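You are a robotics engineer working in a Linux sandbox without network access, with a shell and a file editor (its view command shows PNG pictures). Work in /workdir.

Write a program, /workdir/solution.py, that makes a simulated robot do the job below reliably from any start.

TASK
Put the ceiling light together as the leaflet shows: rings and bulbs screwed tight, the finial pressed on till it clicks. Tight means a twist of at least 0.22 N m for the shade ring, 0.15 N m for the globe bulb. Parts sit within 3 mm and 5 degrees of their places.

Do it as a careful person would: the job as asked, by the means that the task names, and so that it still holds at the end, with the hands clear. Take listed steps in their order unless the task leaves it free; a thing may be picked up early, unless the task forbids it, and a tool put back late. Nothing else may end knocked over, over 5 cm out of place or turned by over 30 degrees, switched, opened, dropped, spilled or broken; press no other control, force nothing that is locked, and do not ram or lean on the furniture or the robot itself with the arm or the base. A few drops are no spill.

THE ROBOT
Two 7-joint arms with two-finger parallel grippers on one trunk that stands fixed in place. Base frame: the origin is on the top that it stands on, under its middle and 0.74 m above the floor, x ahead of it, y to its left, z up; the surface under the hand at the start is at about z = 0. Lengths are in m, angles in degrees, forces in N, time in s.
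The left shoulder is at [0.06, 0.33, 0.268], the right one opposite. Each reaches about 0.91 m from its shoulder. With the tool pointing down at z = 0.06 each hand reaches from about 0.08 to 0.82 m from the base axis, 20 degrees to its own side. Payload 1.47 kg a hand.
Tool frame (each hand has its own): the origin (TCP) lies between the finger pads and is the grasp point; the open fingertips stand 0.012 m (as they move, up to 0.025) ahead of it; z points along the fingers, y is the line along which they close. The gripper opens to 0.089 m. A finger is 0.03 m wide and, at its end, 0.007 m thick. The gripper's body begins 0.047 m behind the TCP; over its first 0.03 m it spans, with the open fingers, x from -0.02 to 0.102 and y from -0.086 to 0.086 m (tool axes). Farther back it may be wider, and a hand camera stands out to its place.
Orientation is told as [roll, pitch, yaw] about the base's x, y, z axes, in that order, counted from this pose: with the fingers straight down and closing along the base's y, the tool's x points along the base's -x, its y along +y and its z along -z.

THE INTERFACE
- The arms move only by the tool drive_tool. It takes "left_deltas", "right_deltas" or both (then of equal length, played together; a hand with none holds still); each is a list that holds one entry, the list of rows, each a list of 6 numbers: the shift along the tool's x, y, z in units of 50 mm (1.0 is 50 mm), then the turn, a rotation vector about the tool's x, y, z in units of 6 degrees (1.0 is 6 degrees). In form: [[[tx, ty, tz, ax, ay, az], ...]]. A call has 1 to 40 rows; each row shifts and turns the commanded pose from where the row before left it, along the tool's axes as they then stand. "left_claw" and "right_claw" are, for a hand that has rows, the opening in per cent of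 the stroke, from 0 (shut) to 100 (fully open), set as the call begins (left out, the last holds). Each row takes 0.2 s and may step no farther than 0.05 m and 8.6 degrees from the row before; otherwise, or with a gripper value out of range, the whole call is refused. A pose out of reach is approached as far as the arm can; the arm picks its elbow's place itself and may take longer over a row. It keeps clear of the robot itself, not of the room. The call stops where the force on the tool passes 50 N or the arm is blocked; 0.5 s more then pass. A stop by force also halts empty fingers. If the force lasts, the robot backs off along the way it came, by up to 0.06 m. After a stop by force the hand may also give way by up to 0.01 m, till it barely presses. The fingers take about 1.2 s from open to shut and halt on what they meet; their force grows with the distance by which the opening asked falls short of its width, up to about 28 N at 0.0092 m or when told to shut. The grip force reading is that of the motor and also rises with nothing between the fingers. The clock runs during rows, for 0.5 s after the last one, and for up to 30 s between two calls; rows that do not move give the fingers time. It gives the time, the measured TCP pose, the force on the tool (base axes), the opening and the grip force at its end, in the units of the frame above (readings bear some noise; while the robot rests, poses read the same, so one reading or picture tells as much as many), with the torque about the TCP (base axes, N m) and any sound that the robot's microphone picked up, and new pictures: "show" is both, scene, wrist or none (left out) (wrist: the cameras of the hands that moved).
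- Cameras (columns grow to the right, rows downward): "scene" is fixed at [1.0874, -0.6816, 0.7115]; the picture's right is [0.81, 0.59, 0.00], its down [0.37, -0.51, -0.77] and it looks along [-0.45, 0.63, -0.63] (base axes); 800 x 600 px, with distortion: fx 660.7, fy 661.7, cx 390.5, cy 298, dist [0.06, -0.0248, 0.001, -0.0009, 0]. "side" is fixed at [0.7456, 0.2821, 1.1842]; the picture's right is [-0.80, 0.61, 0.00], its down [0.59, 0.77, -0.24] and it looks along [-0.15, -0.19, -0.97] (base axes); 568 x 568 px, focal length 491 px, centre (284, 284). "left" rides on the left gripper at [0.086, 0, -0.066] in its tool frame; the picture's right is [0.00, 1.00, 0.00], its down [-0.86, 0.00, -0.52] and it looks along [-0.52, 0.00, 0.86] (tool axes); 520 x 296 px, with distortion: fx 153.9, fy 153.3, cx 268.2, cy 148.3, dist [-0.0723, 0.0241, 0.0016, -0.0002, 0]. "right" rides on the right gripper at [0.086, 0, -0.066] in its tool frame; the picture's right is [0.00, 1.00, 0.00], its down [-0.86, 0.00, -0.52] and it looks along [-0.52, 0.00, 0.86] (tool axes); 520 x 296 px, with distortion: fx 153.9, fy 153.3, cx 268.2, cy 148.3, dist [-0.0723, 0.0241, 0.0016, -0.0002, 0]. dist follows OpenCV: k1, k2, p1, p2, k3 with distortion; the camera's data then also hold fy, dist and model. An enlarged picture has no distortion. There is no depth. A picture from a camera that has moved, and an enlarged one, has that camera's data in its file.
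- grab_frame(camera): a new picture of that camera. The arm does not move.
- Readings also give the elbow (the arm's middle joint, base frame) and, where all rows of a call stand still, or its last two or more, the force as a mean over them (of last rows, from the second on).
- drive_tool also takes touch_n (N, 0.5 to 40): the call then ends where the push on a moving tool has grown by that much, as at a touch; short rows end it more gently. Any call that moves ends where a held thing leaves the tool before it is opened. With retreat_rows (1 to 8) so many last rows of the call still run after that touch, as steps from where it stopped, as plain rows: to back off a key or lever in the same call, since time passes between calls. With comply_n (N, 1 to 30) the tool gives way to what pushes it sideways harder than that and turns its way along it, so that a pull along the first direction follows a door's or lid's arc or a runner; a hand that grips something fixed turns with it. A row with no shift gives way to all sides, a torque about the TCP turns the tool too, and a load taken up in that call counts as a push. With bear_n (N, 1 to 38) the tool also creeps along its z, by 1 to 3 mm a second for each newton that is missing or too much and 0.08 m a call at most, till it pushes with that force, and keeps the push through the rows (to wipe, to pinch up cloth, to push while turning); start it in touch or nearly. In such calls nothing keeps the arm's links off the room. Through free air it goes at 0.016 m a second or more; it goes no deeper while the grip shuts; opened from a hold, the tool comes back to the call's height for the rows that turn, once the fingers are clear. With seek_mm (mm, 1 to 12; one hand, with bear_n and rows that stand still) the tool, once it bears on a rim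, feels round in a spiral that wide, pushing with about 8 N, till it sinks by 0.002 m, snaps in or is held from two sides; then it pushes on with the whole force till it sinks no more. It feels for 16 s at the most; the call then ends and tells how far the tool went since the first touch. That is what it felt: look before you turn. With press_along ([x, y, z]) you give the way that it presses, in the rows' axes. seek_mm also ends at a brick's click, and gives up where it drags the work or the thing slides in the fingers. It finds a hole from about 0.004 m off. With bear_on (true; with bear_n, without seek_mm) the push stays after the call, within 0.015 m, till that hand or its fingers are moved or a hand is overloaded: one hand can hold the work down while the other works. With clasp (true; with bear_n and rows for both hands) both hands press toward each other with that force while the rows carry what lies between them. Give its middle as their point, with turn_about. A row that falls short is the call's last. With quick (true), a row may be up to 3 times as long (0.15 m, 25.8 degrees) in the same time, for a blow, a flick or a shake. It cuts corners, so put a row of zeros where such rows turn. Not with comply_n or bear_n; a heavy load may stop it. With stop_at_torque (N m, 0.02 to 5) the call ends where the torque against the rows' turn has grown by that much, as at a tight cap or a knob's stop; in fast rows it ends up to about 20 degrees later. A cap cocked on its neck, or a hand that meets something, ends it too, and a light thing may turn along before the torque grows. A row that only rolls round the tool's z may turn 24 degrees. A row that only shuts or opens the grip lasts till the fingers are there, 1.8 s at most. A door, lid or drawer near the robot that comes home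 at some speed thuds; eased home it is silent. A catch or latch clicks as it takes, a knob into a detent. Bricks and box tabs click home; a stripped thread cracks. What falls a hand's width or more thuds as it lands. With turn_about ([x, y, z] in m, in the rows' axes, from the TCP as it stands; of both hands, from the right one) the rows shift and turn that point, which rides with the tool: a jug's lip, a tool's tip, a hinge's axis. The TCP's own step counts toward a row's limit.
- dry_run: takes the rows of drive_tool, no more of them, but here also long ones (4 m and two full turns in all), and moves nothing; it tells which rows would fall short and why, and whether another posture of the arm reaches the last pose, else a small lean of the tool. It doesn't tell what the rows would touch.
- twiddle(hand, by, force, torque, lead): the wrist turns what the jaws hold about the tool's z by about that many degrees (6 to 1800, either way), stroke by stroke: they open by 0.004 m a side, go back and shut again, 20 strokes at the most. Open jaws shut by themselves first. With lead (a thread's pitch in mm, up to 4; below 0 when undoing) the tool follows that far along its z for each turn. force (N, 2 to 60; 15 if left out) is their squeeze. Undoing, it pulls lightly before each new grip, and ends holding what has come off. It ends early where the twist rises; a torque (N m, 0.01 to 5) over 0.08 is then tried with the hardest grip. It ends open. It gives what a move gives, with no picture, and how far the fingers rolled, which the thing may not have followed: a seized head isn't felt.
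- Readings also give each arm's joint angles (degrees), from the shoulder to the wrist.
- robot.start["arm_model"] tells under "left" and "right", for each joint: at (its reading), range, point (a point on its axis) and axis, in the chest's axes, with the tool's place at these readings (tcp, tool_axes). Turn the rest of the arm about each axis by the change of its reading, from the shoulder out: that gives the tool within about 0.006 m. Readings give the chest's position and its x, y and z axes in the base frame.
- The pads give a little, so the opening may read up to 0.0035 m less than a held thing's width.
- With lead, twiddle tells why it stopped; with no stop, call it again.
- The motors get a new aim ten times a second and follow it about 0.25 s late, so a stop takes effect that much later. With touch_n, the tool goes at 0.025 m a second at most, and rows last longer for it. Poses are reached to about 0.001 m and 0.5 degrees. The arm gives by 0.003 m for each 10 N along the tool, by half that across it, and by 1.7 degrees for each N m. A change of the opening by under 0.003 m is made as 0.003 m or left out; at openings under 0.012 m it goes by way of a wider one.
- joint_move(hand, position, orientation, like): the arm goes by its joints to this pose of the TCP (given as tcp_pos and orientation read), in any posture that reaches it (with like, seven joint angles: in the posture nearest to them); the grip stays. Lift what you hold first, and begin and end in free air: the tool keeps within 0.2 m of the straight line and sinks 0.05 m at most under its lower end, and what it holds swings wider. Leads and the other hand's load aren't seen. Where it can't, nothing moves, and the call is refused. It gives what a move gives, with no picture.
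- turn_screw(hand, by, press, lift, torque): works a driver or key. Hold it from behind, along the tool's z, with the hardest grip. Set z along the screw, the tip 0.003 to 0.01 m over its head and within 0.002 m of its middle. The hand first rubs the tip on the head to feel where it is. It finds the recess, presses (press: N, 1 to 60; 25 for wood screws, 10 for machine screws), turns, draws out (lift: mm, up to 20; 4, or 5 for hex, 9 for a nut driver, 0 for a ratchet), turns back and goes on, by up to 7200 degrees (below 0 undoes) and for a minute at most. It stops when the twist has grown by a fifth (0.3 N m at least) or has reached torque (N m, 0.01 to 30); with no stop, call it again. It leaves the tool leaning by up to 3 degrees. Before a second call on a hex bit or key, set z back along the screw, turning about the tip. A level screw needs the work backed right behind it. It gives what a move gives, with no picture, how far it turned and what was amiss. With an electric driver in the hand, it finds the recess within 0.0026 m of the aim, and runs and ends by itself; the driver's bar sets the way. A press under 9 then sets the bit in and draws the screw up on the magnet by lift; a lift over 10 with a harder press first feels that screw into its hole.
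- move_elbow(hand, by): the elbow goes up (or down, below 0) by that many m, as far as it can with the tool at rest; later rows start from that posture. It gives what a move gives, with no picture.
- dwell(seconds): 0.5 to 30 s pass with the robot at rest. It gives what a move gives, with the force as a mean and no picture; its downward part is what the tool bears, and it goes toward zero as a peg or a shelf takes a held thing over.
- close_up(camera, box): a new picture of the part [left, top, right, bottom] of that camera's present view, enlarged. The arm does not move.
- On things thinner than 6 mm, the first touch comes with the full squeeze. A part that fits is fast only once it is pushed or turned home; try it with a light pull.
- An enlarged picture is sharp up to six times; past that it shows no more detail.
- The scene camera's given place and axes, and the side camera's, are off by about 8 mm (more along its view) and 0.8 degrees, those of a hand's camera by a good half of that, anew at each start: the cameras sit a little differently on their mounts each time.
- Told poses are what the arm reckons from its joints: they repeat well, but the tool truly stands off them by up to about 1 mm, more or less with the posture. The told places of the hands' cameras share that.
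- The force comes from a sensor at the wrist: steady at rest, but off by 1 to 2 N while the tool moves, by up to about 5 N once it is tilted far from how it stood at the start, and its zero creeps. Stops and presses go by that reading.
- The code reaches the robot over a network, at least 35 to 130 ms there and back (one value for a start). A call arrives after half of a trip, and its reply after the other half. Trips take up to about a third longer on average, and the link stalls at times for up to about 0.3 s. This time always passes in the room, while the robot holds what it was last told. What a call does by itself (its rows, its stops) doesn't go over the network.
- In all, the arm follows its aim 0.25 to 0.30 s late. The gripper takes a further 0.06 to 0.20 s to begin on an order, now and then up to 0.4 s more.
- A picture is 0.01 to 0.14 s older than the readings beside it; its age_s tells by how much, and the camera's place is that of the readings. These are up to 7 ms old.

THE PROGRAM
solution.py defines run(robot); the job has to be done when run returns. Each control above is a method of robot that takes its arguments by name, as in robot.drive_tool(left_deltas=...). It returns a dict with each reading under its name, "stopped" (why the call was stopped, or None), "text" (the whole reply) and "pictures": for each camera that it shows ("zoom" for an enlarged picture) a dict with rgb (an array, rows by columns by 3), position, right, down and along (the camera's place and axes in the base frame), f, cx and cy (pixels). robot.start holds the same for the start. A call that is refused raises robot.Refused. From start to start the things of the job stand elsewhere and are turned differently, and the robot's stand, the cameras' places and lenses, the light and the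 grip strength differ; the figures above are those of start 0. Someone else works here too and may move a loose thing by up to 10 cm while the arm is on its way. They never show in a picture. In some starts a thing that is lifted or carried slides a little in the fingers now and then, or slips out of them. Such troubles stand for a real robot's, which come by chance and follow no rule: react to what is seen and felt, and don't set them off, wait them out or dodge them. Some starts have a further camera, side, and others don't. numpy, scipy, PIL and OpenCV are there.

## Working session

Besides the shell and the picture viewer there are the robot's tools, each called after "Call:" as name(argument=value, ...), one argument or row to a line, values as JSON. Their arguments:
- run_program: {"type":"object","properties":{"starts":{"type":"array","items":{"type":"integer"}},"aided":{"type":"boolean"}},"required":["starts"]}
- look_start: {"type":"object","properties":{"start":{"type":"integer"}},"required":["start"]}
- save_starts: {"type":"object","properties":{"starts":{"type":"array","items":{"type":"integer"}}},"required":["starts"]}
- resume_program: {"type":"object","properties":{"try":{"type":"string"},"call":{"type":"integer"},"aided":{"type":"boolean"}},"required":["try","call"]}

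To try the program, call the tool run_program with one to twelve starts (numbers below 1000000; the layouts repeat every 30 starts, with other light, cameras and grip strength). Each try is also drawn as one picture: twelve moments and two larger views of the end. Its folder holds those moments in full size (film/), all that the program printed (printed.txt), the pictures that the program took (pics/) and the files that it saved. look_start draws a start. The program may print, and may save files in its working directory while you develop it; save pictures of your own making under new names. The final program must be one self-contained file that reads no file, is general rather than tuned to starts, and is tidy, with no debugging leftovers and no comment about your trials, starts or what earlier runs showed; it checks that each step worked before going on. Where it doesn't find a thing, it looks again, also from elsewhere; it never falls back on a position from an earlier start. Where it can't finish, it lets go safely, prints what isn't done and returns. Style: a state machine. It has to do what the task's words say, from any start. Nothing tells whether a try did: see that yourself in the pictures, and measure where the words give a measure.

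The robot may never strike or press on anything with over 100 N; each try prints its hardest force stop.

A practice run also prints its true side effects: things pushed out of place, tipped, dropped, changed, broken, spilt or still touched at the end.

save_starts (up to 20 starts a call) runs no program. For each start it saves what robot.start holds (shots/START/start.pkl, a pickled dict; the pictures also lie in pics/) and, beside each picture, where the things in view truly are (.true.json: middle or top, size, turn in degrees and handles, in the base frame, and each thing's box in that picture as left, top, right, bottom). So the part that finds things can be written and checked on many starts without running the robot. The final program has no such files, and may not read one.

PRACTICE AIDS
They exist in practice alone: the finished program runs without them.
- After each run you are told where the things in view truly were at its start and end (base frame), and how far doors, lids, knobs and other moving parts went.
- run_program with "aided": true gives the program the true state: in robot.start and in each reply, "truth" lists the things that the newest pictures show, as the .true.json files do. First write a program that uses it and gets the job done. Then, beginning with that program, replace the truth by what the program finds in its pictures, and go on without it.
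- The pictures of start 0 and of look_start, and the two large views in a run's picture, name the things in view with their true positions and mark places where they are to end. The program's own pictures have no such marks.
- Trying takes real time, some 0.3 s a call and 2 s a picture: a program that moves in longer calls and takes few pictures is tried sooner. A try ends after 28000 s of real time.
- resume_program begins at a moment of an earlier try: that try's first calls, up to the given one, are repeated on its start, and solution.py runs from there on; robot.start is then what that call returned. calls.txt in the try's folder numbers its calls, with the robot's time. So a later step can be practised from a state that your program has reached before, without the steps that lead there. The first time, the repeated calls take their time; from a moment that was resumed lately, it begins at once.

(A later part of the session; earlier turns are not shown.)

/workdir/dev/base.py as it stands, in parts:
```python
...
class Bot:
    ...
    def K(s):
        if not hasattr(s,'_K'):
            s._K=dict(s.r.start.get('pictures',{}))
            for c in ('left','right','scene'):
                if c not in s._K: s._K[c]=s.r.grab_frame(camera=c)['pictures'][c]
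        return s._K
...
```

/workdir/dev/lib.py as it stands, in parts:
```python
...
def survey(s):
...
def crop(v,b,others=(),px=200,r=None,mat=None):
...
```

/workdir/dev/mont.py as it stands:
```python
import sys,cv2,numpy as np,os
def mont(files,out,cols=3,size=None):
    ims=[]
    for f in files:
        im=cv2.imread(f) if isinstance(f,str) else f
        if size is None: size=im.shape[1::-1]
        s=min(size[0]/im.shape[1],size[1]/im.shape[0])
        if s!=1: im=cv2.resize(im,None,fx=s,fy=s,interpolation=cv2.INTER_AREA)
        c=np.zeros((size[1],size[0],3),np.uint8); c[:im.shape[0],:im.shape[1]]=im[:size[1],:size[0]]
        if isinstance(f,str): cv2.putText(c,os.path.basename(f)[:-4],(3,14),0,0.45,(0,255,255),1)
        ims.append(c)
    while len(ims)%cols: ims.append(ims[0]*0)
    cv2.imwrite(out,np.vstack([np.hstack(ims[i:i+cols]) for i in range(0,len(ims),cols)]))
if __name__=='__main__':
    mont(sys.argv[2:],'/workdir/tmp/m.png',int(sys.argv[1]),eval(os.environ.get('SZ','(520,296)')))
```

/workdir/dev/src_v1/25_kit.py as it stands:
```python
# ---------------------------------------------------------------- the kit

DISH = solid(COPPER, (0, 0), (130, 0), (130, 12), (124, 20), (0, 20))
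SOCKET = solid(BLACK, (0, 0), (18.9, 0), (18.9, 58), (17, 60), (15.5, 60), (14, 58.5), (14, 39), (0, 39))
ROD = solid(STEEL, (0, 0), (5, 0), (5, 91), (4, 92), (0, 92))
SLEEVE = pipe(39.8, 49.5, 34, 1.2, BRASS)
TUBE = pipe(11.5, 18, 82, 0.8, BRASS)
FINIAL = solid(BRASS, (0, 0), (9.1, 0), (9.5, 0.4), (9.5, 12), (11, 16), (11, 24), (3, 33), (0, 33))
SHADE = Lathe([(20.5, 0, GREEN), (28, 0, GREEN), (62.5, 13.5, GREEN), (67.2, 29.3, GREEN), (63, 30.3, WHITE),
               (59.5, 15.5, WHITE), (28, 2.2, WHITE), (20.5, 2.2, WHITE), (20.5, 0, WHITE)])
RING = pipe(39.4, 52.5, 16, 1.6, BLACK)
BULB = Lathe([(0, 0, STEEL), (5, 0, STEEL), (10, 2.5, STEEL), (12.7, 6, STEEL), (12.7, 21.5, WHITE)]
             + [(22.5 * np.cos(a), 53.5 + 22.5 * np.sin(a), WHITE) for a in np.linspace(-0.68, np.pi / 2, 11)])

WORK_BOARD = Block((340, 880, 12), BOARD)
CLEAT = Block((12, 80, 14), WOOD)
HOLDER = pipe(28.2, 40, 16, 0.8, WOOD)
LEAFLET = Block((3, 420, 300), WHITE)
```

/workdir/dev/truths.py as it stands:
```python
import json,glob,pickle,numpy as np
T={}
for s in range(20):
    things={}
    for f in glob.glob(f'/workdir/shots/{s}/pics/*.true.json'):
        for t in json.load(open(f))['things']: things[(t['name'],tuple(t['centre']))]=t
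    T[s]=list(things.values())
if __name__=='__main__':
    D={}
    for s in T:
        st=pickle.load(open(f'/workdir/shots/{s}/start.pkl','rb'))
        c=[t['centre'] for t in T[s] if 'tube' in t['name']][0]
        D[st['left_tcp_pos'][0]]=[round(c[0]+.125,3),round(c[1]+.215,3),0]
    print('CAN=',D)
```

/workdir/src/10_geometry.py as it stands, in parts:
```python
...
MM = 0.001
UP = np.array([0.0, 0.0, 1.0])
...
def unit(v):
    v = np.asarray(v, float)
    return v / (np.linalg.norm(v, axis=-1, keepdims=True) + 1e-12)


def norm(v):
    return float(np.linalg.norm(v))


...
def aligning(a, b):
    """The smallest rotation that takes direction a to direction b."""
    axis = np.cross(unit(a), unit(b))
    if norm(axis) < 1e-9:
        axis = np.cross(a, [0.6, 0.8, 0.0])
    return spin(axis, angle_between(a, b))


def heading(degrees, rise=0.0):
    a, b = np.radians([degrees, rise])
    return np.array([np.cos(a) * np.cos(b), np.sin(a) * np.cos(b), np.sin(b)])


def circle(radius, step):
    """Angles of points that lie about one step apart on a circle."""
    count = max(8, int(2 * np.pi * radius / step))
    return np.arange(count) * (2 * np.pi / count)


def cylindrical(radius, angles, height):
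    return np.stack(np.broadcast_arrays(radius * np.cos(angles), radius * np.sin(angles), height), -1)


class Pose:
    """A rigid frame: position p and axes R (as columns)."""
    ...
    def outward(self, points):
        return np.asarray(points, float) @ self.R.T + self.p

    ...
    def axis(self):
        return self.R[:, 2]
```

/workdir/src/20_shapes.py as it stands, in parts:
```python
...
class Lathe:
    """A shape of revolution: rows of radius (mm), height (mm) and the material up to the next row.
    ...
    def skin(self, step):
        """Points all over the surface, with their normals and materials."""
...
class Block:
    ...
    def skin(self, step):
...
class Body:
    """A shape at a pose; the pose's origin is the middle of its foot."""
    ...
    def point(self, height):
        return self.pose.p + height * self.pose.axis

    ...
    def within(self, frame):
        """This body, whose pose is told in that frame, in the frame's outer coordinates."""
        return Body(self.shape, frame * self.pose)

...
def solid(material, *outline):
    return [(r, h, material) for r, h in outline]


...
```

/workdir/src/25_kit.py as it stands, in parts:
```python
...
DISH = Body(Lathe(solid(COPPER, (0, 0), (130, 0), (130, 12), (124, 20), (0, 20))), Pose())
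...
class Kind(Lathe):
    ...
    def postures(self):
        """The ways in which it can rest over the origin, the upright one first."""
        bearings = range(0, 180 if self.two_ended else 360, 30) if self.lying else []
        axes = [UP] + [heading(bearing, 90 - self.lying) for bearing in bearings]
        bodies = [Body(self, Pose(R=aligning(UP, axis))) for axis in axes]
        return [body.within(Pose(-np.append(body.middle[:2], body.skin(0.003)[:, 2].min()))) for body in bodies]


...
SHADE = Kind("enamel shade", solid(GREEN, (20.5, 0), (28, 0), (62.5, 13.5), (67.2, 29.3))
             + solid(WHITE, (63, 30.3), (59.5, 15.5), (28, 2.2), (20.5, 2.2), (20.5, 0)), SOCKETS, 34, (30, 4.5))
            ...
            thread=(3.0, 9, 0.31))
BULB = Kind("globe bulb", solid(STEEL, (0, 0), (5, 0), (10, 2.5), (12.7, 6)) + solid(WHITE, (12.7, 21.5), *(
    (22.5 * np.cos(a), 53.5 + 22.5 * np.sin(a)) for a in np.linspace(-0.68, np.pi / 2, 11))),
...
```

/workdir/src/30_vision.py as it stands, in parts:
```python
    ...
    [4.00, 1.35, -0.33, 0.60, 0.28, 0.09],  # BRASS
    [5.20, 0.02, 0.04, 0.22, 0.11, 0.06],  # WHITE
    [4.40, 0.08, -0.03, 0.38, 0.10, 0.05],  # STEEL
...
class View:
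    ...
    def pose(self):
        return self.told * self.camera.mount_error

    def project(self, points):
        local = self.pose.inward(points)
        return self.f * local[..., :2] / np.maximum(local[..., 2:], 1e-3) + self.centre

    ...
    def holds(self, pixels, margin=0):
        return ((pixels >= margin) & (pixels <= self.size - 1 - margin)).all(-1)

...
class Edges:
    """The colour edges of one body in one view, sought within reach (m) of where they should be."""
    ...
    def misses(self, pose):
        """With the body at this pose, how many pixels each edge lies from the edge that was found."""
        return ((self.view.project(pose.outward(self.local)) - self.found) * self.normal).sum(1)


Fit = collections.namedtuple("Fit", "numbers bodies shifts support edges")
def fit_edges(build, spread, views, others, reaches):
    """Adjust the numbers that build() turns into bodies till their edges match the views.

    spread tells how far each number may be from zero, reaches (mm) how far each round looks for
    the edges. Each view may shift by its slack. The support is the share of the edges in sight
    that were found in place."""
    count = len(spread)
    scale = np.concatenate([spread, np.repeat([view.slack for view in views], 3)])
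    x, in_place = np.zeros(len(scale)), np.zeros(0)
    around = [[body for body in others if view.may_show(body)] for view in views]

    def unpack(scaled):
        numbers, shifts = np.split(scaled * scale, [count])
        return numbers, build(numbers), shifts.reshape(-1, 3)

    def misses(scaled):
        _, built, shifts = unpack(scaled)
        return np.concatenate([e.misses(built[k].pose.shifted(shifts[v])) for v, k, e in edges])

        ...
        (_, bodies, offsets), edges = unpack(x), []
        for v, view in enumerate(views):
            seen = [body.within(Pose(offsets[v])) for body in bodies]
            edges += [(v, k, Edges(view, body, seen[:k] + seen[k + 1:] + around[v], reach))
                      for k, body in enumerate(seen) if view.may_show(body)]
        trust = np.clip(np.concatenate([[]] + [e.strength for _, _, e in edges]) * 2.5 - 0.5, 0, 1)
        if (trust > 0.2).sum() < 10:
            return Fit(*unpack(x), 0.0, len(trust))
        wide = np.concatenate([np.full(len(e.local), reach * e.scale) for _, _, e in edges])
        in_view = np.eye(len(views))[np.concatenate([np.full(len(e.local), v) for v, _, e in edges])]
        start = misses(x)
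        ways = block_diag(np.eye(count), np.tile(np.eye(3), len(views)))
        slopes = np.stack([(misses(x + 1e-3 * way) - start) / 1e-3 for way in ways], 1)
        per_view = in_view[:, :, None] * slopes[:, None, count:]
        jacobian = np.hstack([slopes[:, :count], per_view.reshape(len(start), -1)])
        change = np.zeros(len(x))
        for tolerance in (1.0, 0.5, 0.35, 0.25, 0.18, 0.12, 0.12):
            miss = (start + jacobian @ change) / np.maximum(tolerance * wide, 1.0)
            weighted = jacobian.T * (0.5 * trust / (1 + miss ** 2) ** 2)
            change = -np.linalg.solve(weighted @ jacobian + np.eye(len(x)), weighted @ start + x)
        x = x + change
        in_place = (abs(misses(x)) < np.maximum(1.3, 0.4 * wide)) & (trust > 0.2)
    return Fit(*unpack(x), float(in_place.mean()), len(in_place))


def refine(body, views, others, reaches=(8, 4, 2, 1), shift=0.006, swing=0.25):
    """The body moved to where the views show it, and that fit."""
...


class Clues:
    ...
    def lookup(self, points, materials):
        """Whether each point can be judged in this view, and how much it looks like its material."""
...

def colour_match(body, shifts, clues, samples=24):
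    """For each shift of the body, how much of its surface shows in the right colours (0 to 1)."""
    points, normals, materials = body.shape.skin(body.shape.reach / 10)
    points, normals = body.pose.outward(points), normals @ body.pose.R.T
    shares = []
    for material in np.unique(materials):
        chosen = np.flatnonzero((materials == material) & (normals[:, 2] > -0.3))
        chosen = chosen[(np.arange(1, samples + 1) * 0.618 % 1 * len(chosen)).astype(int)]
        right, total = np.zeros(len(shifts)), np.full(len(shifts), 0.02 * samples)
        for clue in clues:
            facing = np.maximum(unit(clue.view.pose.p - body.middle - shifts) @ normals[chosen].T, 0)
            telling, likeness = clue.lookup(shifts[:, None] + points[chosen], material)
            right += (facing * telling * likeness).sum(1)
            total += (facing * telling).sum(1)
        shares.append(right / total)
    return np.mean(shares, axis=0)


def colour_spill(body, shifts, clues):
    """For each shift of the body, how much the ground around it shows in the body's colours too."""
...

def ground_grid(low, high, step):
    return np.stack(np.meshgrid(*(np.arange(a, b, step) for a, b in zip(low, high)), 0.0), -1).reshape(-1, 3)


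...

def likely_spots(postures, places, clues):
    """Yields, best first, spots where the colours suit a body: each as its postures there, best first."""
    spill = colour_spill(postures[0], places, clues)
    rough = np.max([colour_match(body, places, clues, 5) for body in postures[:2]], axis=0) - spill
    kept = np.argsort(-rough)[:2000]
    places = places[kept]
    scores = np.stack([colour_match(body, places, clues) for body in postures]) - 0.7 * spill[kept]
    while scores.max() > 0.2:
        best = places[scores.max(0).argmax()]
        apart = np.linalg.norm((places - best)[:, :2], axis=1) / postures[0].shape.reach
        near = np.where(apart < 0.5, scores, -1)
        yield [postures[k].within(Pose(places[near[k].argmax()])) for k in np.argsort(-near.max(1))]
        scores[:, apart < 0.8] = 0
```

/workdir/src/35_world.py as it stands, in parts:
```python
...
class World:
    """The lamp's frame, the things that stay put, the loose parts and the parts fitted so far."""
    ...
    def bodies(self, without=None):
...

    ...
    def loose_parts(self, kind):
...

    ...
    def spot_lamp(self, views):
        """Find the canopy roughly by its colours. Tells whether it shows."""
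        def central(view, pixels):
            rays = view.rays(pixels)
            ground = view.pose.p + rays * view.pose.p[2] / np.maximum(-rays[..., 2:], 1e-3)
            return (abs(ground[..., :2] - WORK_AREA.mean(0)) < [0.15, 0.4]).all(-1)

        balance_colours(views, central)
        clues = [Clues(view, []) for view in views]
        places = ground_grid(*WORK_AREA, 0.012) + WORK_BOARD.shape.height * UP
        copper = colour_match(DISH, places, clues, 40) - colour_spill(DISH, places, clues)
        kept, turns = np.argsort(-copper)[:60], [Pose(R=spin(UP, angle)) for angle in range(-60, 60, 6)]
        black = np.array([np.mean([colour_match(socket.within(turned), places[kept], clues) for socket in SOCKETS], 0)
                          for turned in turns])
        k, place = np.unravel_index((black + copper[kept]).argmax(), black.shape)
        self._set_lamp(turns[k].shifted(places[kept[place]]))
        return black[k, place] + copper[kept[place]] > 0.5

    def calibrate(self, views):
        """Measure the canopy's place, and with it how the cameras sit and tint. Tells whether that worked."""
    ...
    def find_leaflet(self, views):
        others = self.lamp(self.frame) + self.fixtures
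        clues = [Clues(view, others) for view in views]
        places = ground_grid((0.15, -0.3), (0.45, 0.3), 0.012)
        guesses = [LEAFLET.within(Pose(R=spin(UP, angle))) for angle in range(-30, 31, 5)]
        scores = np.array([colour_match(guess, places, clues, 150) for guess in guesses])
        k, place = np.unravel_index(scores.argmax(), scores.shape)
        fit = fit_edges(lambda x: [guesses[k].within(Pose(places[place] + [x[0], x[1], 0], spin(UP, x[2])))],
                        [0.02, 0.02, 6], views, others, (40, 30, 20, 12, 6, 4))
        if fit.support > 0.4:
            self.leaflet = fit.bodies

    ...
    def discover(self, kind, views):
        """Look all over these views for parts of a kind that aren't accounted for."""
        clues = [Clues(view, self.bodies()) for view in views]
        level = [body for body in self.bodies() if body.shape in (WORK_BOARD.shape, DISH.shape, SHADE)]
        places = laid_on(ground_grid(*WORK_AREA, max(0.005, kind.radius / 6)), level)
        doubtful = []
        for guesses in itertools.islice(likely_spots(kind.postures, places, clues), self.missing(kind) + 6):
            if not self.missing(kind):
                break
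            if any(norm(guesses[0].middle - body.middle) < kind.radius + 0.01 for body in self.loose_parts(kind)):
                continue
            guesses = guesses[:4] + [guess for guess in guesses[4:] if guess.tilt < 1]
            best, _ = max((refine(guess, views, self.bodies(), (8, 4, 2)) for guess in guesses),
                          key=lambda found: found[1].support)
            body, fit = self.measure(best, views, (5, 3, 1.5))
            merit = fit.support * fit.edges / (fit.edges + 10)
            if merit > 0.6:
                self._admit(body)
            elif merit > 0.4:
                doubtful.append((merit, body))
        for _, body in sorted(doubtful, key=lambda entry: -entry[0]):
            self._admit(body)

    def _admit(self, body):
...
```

View /workdir/tmp/m.png

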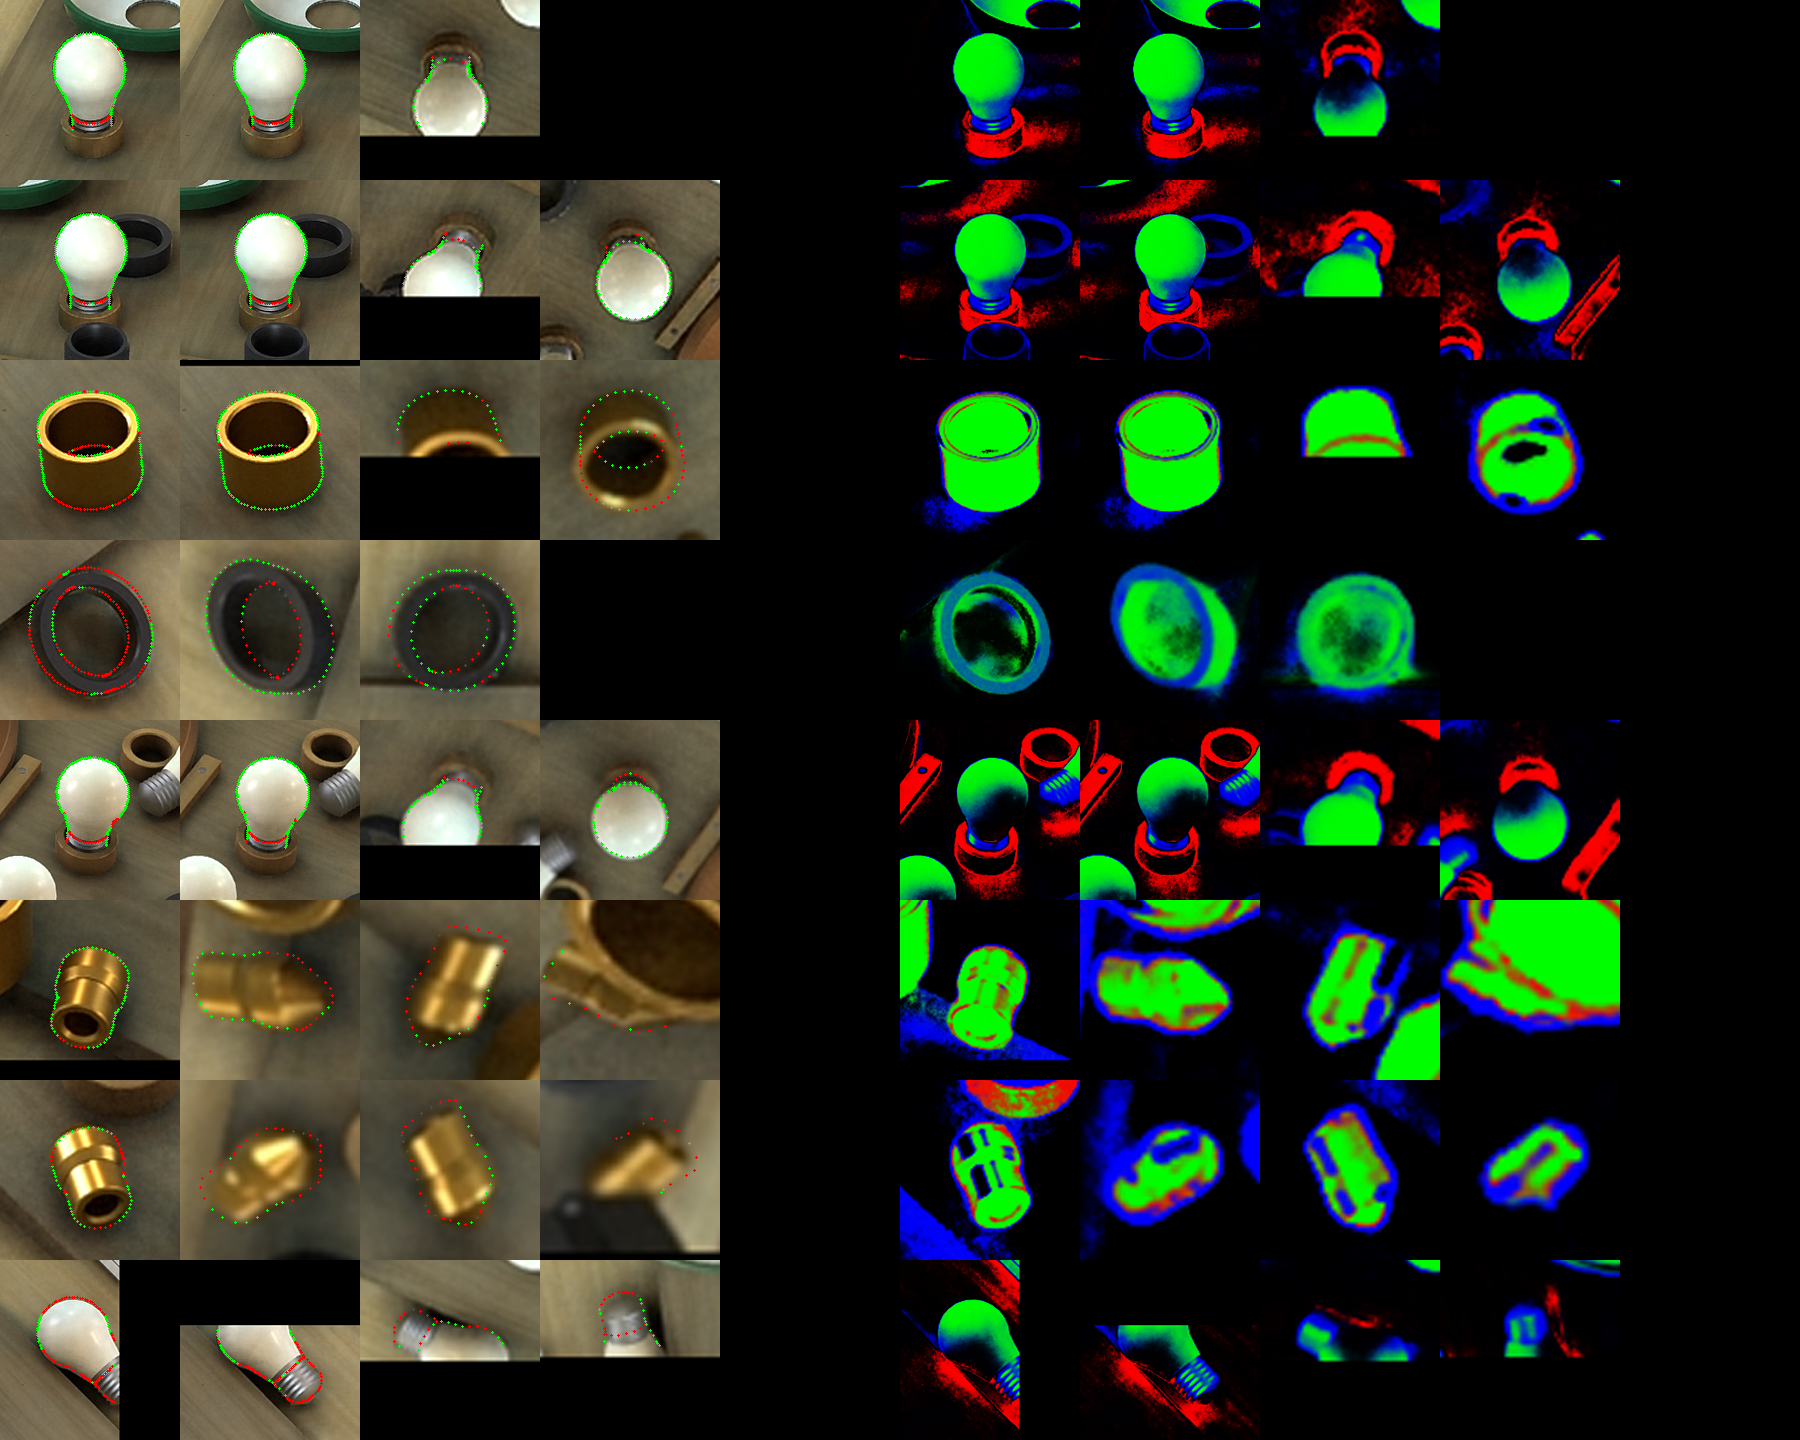

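```bash
cd /workdir && cat > dev/p7.py <<'EOF'
exec(open('/workdir/dev/lib.py').read())
P=pickle.load(open('tmp/p1.pkl','rb'));K={k.name:k for k in LEAFLET_ORDER};ims=[]
for s in (8,2,9,5):
    cams,vs=survey(s);w=World()
    w.spot_lamp([vs[i] for i in (3,7,12)]);w.calibrate([vs[i] for i in (3,6,9,11,14)])
    w.loose=[Body(K[n],Pose(p,R)) for n,p,R in P[s]['parts']]
    for b in w.loose_parts(BULB)[:2]:
        o=w.bodies(b);vs[4].slack=1e-5
        b,f=refine(b,[vs[4],vs[7]],o,(3,2,1,1))
        ims.append(crop(vs[4],b,o,480,r=.045))
mont(ims,'tmp/m.png',4)
EOF
python3 dev/p7.py
```

```text
(no output)
```

View /workdir/tmp/m.png

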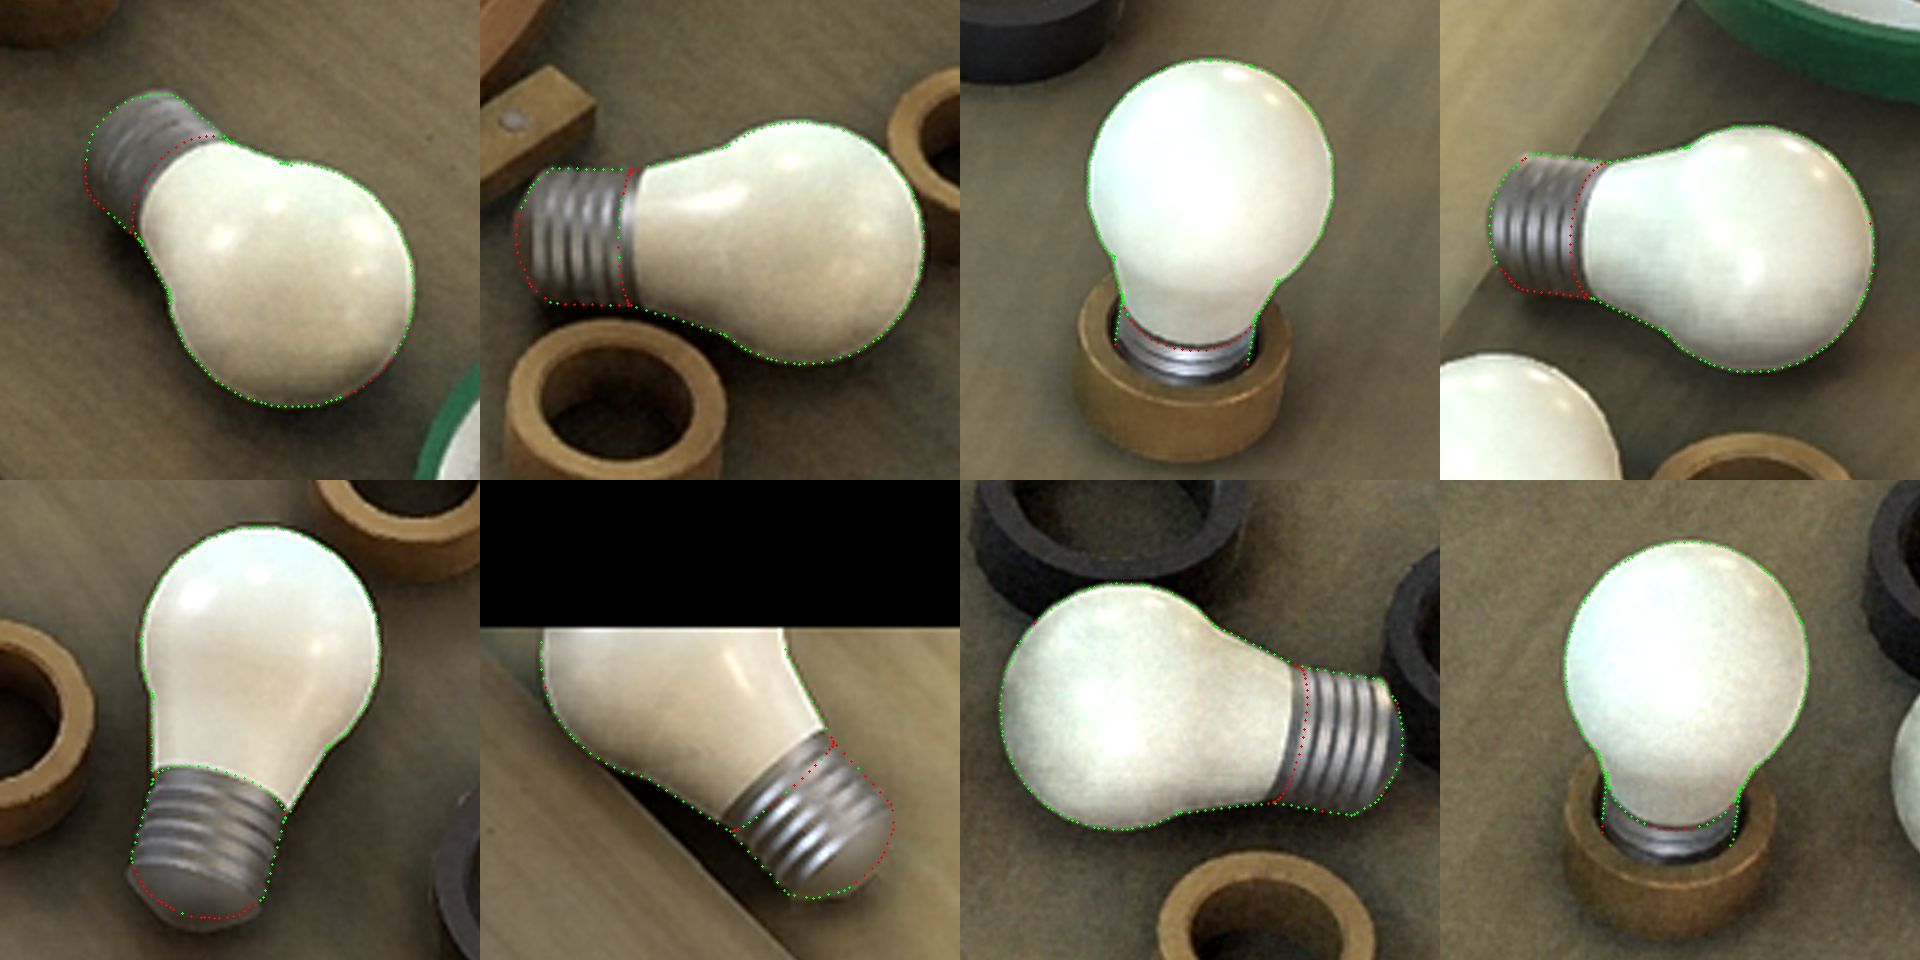

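```bash
cd /workdir && cat > dev/p7.py <<'EOF'
exec(open('/workdir/dev/lib.py').read())
from truths import T
P=pickle.load(open('tmp/p1.pkl','rb'));K={k.name:k for k in LEAFLET_ORDER};D=[]
def shape(p):
    rf,hc,rb,hb,rn,a0,hg=p
    return Lathe(solid(STEEL,(0,0),(rf,0),(rb,hc))+solid(WHITE,(rn,hb),*((22.5*np.cos(a),hg+22.5*np.sin(a)) for a in np.linspace(-a0/20,np.pi/2,11))))
for s in (1,2,5,8,9,10,11,14):
    cams,vs=survey(s);w=World()
    w.spot_lamp([vs[i] for i in (3,7,12)]);w.calibrate([vs[i] for i in (3,6,9,11,14)])
    w.loose=[Body(K[n],Pose(p,R)) for n,p,R in P[s]['parts']]
    for b in w.loose_parts(BULB):
        t=min([t for t in T[s] if t['name']==BULB.name],key=lambda t:norm(b.middle-t['centre']))
        if vs[4].holds(vs[4].project(b.middle),70): D.append([b,t,w.bodies(b),vs[4]]);vs[4].slack=1e-5
def score(p,show=False):
    sh=shape(p);tot=[];ims=[]
    for d in D:
        b,t,o,v=d;hd=np.degrees(np.arctan2(b.pose.axis[1],b.pose.axis[0]));g=b.point(.0535)
        def bd(x):
            R=aligning(UP,heading(hd+x[2],90-t['tilt']));c=np.array([g[0]+x[0],g[1]+x[1],t['centre'][2]+.0155*R[2,2]])
            return [Body(sh,Pose(c-R[:,2]*p[-1]*MM,R))]
        f=fit_edges(bd,[.005,.005,10],[v],o,(3,1.5));e=Edges(v,f.bodies[0],o,.0015)
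        tot.append(np.mean(np.where(e.strength>.25,np.minimum(abs(e.misses(f.bodies[0].pose)),2),2)))
        if show: ims.append(crop(v,f.bodies[0],o,380,r=.043))
    if show: mont(ims[3:13],'tmp/m.png',5)
    return np.mean(tot)
p=np.array([8,4,13,24,13,13.6,53.5]);best=score(p);print(len(D),best)
for st in (1,.5,.25):
    for i in range(7):
        for sg in (1,-1):
            while True:
                q=p.copy();q[i]+=sg*st;sc=score(q)
                if sc<best-1e-3: p,best=q,sc
                else: break
    print(p,best)
score(p,True)
EOF
OMP_NUM_THREADS=1 python3 dev/p7.py
```

```text
22 0.47900075374393497
[ 6.   5.  13.  24.  13.  13.6 53.5] 0.42684771416260286
[ 6.   5.  12.5 24.5 13.  13.6 53.5] 0.38027987287794485
[ 6.   5.  12.5 24.5 13.  13.6 53.5] 0.38027987287794485
```

View /workdir/tmp/m.png

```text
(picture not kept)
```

```bash
cd /workdir && python3 - <<'EOF'
s=open('src/25_kit.py').read()
s=s.replace("solid(STEEL, (0, 0), (5, 0), (10, 2.5), (12.7, 6)) + solid(WHITE, (12.7, 21.5)","solid(STEEL, (0, 0), (6, 0), (12.6, 5)) + solid(WHITE, (13, 24.3)")
open('src/25_kit.py','w').write(s)
s=open('src/30_vision.py').read()
s=s.replace("[5.20, 0.02, 0.04, 0.22, 0.11, 0.06]","[5.20, 0.07, 0.01, 0.22, 0.13, 0.06]")
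a=s.index('def colour_match(');b=s.index('def ground_grid(')
s=s[:a]+'''def evidence(body, shifts, clues, samples=24, halo=0.7):
    """For each shift of the body, how much the views speak for it: its colours on it, and not around it."""
    points, normals, materials = body.shape.skin(body.shape.reach / 10)
    points, normals = body.pose.outward(points), normals @ body.pose.R.T
    chosen = np.flatnonzero(normals[:, 2] > -0.3)
    chosen = chosen[(np.arange(1, samples + 1) * 0.618 % 1 * len(chosen)).astype(int)]
    around = body.middle + cylindrical(1.4 * body.shape.reach, circle(1, 1), 0.0)
    total = np.zeros(len(shifts))
    for clue in clues:
        middles = body.middle + shifts
        seen = np.flatnonzero(clue.view.holds(clue.view.project(middles), -clue.view.f * body.shape.reach / 0.3))
        facing = np.maximum(unit(clue.view.pose.p - middles[seen]) @ normals[chosen].T, 1e-3)
        telling, likeness = clue.lookup(shifts[seen, None] + points[chosen], materials[chosen])
        spill = np.multiply(*clue.lookup(shifts[seen, None] + around, np.bincount(materials[chosen]).argmax()))
        gain = likeness - 0.2 - halo * spill.mean(1, keepdims=True)
        total[seen] += (facing * telling * gain).sum(1) / facing.sum(1)
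    return total


'''+s[b:]
a=s.index('def likely_spots(')
s=s[:a]+'''def likely_spots(postures, places, clues):
    """Yields, best first, spots where the colours suit a body: each as its postures there, best first."""
    rough = np.max([evidence(body, places, clues, 8) for body in postures[:2]], axis=0)
    places = places[np.argsort(-rough)[:2000]]
    scores = np.stack([evidence(body, places, clues) for body in postures])
    while scores.max() > 0.15:
        best = places[scores.max(0).argmax()]
        apart = np.linalg.norm((places - best)[:, :2], axis=1) / postures[0].shape.reach
        near = np.where(apart < 0.5, scores, -np.inf)
        yield [postures[k].within(Pose(places[near[k].argmax()])) for k in np.argsort(-near.max(1))]
        scores[:, apart < 1] = -1


'''
s=s.replace('''        wide = np.concatenate([np.full(len(e.local), reach''','''        weight = np.concatenate([np.full(len(e.local), 60 / max(len(e.local), 60)) for _, _, e in edges])
        wide = np.concatenate([np.full(len(e.local), reach''')
s=s.replace("(0.5 * trust / (1 + miss ** 2) ** 2)","(0.5 * weight * trust / (1 + miss ** 2) ** 2)")
s=s.replace("return Fit(*unpack(x), float(in_place.mean()), len(in_place))","return Fit(*unpack(x), float(weight @ in_place / (weight.sum() + 5)), len(in_place))")
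s=s.replace("    x, in_place = np.zeros(len(scale)), np.zeros(0)\n","    x = np.zeros(len(scale))\n")
open('src/30_vision.py','w').write(s)
s=open('src/35_world.py').read()
s=s.replace("colour_match(DISH, places, clues, 40) - colour_spill(DISH, places, clues)","evidence(DISH, places, clues, 40)")
s=s.replace("colour_match(socket.within(turned), places[kept], clues)","evidence(socket.within(turned), places[kept], clues)")
s=s.replace("colour_match(guess, places, clues, 150)","evidence(guess, places, clues, 200, halo=0)")
s=s.replace("key=lambda found: found[1].support)","key=lambda found: found[1].support + 0.1 * (found[0].tilt < 5))")
s=s.replace('''            merit = fit.support * fit.edges / (fit.edges + 10)
            if merit > 0.6:
                self._admit(body)
            elif merit > 0.4:
                doubtful.append((merit, body))''','''            if fit.support > 0.6:
                self._admit(body)
            elif fit.support > 0.4:
                doubtful.append((fit.support, body))''')
s=s.replace('''        doubtful = []
''','''        for body in self.loose:
            if body.shape is not SHADE:
                places = places[np.linalg.norm((places - body.middle)[:, :2], axis=1) > body.shape.radius + 0.005]
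        doubtful = []
''')
open('src/35_world.py','w').write(s)
EOF
cat > dev/p5.sh <<'EOF'
cd /workdir; export OMP_NUM_THREADS=1; (python3 dev/p5.py 1 2 5 8 > tmp/a.txt 2>&1 &  python3 dev/p5.py 9 10 11 14 > tmp/b.txt 2>&1; wait); cat tmp/a.txt tmp/b.txt
EOF
sh dev/p5.sh | grep -vE "(shade|tube) miss 0"
```

```text
== 1 True [ 10. -12.   0.] 0 True [0.11 0.71 0.  ] 0.1 leaf [(array([0.35, 4.26, 0.  ]), 0.4)] 2.9s
  e bulb miss 0 2.8s 0.95/495:1.6,2  0.94/429:1.4,1  0.36/194:FALSE[0.67 0.22]  0.93/410:1.4,0
  sleeve miss 0 2.1s 0.81/406:0.7,0  0.84/357:0.5,0  0.81/421:0.9,0
  e ring miss 0 1.3s 0.78/429:0.7,0  0.69/368:0.9,0  0.71/358:0.9,-0
  finial miss 0 1.6s 0.83/225:1.4,2
== 2 True [ 10. -14.   0.] 0 True [-0.22  0.32  0.  ] 0.0 leaf [] 2.8s
  e bulb miss 0 3.0s 0.95/478:1.1,1  0.68/376:FALSE[0.41 0.22]  0.78/403:1.1,0  0.86/391:0.7,0
  sleeve miss 0 2.0s 0.78/526:0.2,0  0.83/511:0.3,0  0.84/290:0.3,0
  e ring miss 0 1.3s 0.66/553:1.4,1  0.78/517:0.5,1  0.80/366:0.8,0
  finial miss 0 1.5s 0.65/134:1.0,4
== 5 True [ 10. -14.   0.] 0 True [ 0.6  -0.37  0.  ] 0.3 leaf [(array([ 1.81, -1.13,  0.  ]), 0.1)] 2.8s
  e bulb miss 0 2.5s 0.88/542:0.8,0  0.95/424:0.4,1  0.89/352:1.8,-1
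  sleeve miss 0 2.0s 0.76/526:1.7,1  0.80/454:1.6,0  0.75/403:1.8,0
  e ring miss 0 1.3s 0.77/488:0.4,1  0.68/465:0.9,1  0.84/392:0.4,1
  finial miss 0 1.5s 0.65/166:1.2,-86
== 8 True [10. -2.  0.] 0 True [-0.06 -0.4   0.  ] 0.0 leaf [(array([ 0.39, -2.12,  0.  ]), 0.4)] 2.9s
  e bulb miss 0 2.7s 0.83/496:1.1,0  0.88/510:0.4,0  0.74/494:0.6,0
  sleeve miss 0 2.1s 0.82/427:0.9,1  0.83/386:0.6,0  0.79/319:0.8,1
  e ring miss 0 1.3s 0.70/410:0.6,1  0.71/366:0.7,1  0.50/286:0.9,1
  finial miss 0 2.8s 0.53/178:FALSE[0.71 0.27]  0.59/133:FALSE[0.46 0.23]  0.43/136:FALSE[0.56 0.23]  0.42/218:FALSE[0.56 0.23]  0.52/121:FALSE[0.46 0.23]  0.35/219:FALSE[0.58 0.17]
== 9 True [ 10. -12.   0.] 0 True [-0.33 -0.77  0.  ] 0.1 leaf [] 3.0s
  e bulb miss 0 3.7s 0.88/424:1.3,0  0.20/270:FALSE[0.61 0.18]  0.88/432:1.2,-0  0.14/286:FALSE[ 0.27 -0.02]  0.35/98:FALSE[ 0.26 -0.15]  0.17/252:FALSE[0.27 0.06]  0.21/260:FALSE[0.25 0.47]  0.09/290:FALSE[0.59 0.22]  0.73/306:2.0,0
  sleeve miss 0 3.3s 0.58/466:FALSE[ 0.67 -0.19]  0.81/446:1.0,0  0.82/494:1.0,0  0.13/382:FALSE[ 0.66 -0.22]  0.35/365:FALSE[ 0.41 -0.24]  0.13/474:FALSE[ 0.64 -0.17]  0.14/370:FALSE[ 0.6  -0.23]  0.21/517:FALSE[ 0.67 -0.2 ]
  e ring miss 0 1.4s 0.63/436:1.7,2  0.60/403:2.0,0  0.59/355:1.6,4  0.16/235:FALSE[0.63 0.24]
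  finial miss 0 2.0s 0.55/133:0.8,5  0.45/147:FALSE[0.56 0.18]  0.64/175:FALSE[0.46 0.18]
== 10 True [-2. -2.  0.] 0 True [-0.07 -0.05  0.  ] 0.1 leaf [(array([-0.19, -2.51,  0.  ]), 0.0)] 2.9s
  e bulb miss 1 3.6s 0.83/533:0.5,0  0.92/454:0.5,1  0.30/173:FALSE[0.2  0.26]  0.18/215:FALSE[0.5  0.22]  0.30/283:FALSE[0.38 0.22]  0.34/169:FALSE[0.24 0.26]  0.33/131:FALSE[0.27 0.25]  0.17/264:FALSE[0.26 0.51]  0.08/141:FALSE[0.21 0.54]
  sleeve miss 0 2.2s 0.85/454:1.1,1  0.73/424:3.9,8  0.75/350:1.1,1
  e ring miss 0 1.3s 0.64/384:2.7,2  0.52/363:4.0,10  0.67/386:0.8,-0
  finial miss 0 1.7s 0.69/147:1.9,4
== 11 True [10. 10.  0.] 0 True [0.37 0.48 0.  ] 0.1 leaf [(array([ 0.39, -0.8 ,  0.  ]), 0.2)] 2.8s
  e bulb miss 0 3.9s 0.91/467:0.8,0  0.51/355:FALSE[0.46 0.27]  0.90/445:0.9,1  0.09/296:FALSE[0.2  0.51]  0.20/291:FALSE[0.25 0.52]  0.27/238:FALSE[0.53 0.22]  0.18/334:FALSE[0.63 0.22]  0.50/324:FALSE[0.45 0.28]  0.35/116:FALSE[0.31 0.22]
  sleeve miss 0 2.1s 0.81/461:1.5,0  0.81/536:1.0,1  0.73/280:1.2,109
  e ring miss 0 1.3s 0.70/455:0.8,0  0.69/413:0.7,0  0.78/414:0.8,1
  finial miss 0 2.0s 0.58/171:2.6,6  0.44/91:FALSE[ 0.52 -0.2 ]  0.76/105:FALSE[0.46 0.24]
== 14 True [10. -2.  0.] 0 True [-0.19  0.73  0.  ] 0.0 leaf [(array([-0.37, -2.6 ,  0.  ]), 0.4)] 2.8s
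  e bulb miss 0 2.6s 0.85/516:1.0,-0  0.76/363:3.2,-0  0.88/431:1.1,1
  sleeve miss 0 2.7s 0.70/441:2.9,8  0.40/381:FALSE[ 0.71 -0.2 ]  0.75/360:2.8,8  0.06/284:FALSE[ 0.52 -0.15]  0.25/438:FALSE[ 0.42 -0.17]  0.74/428:3.2,8
  e ring miss 0 1.3s 0.72/388:1.8,2  0.65/511:1.4,0  0.58/423:1.2,0
  finial miss 0 1.6s 0.60/141:1.4,4
```

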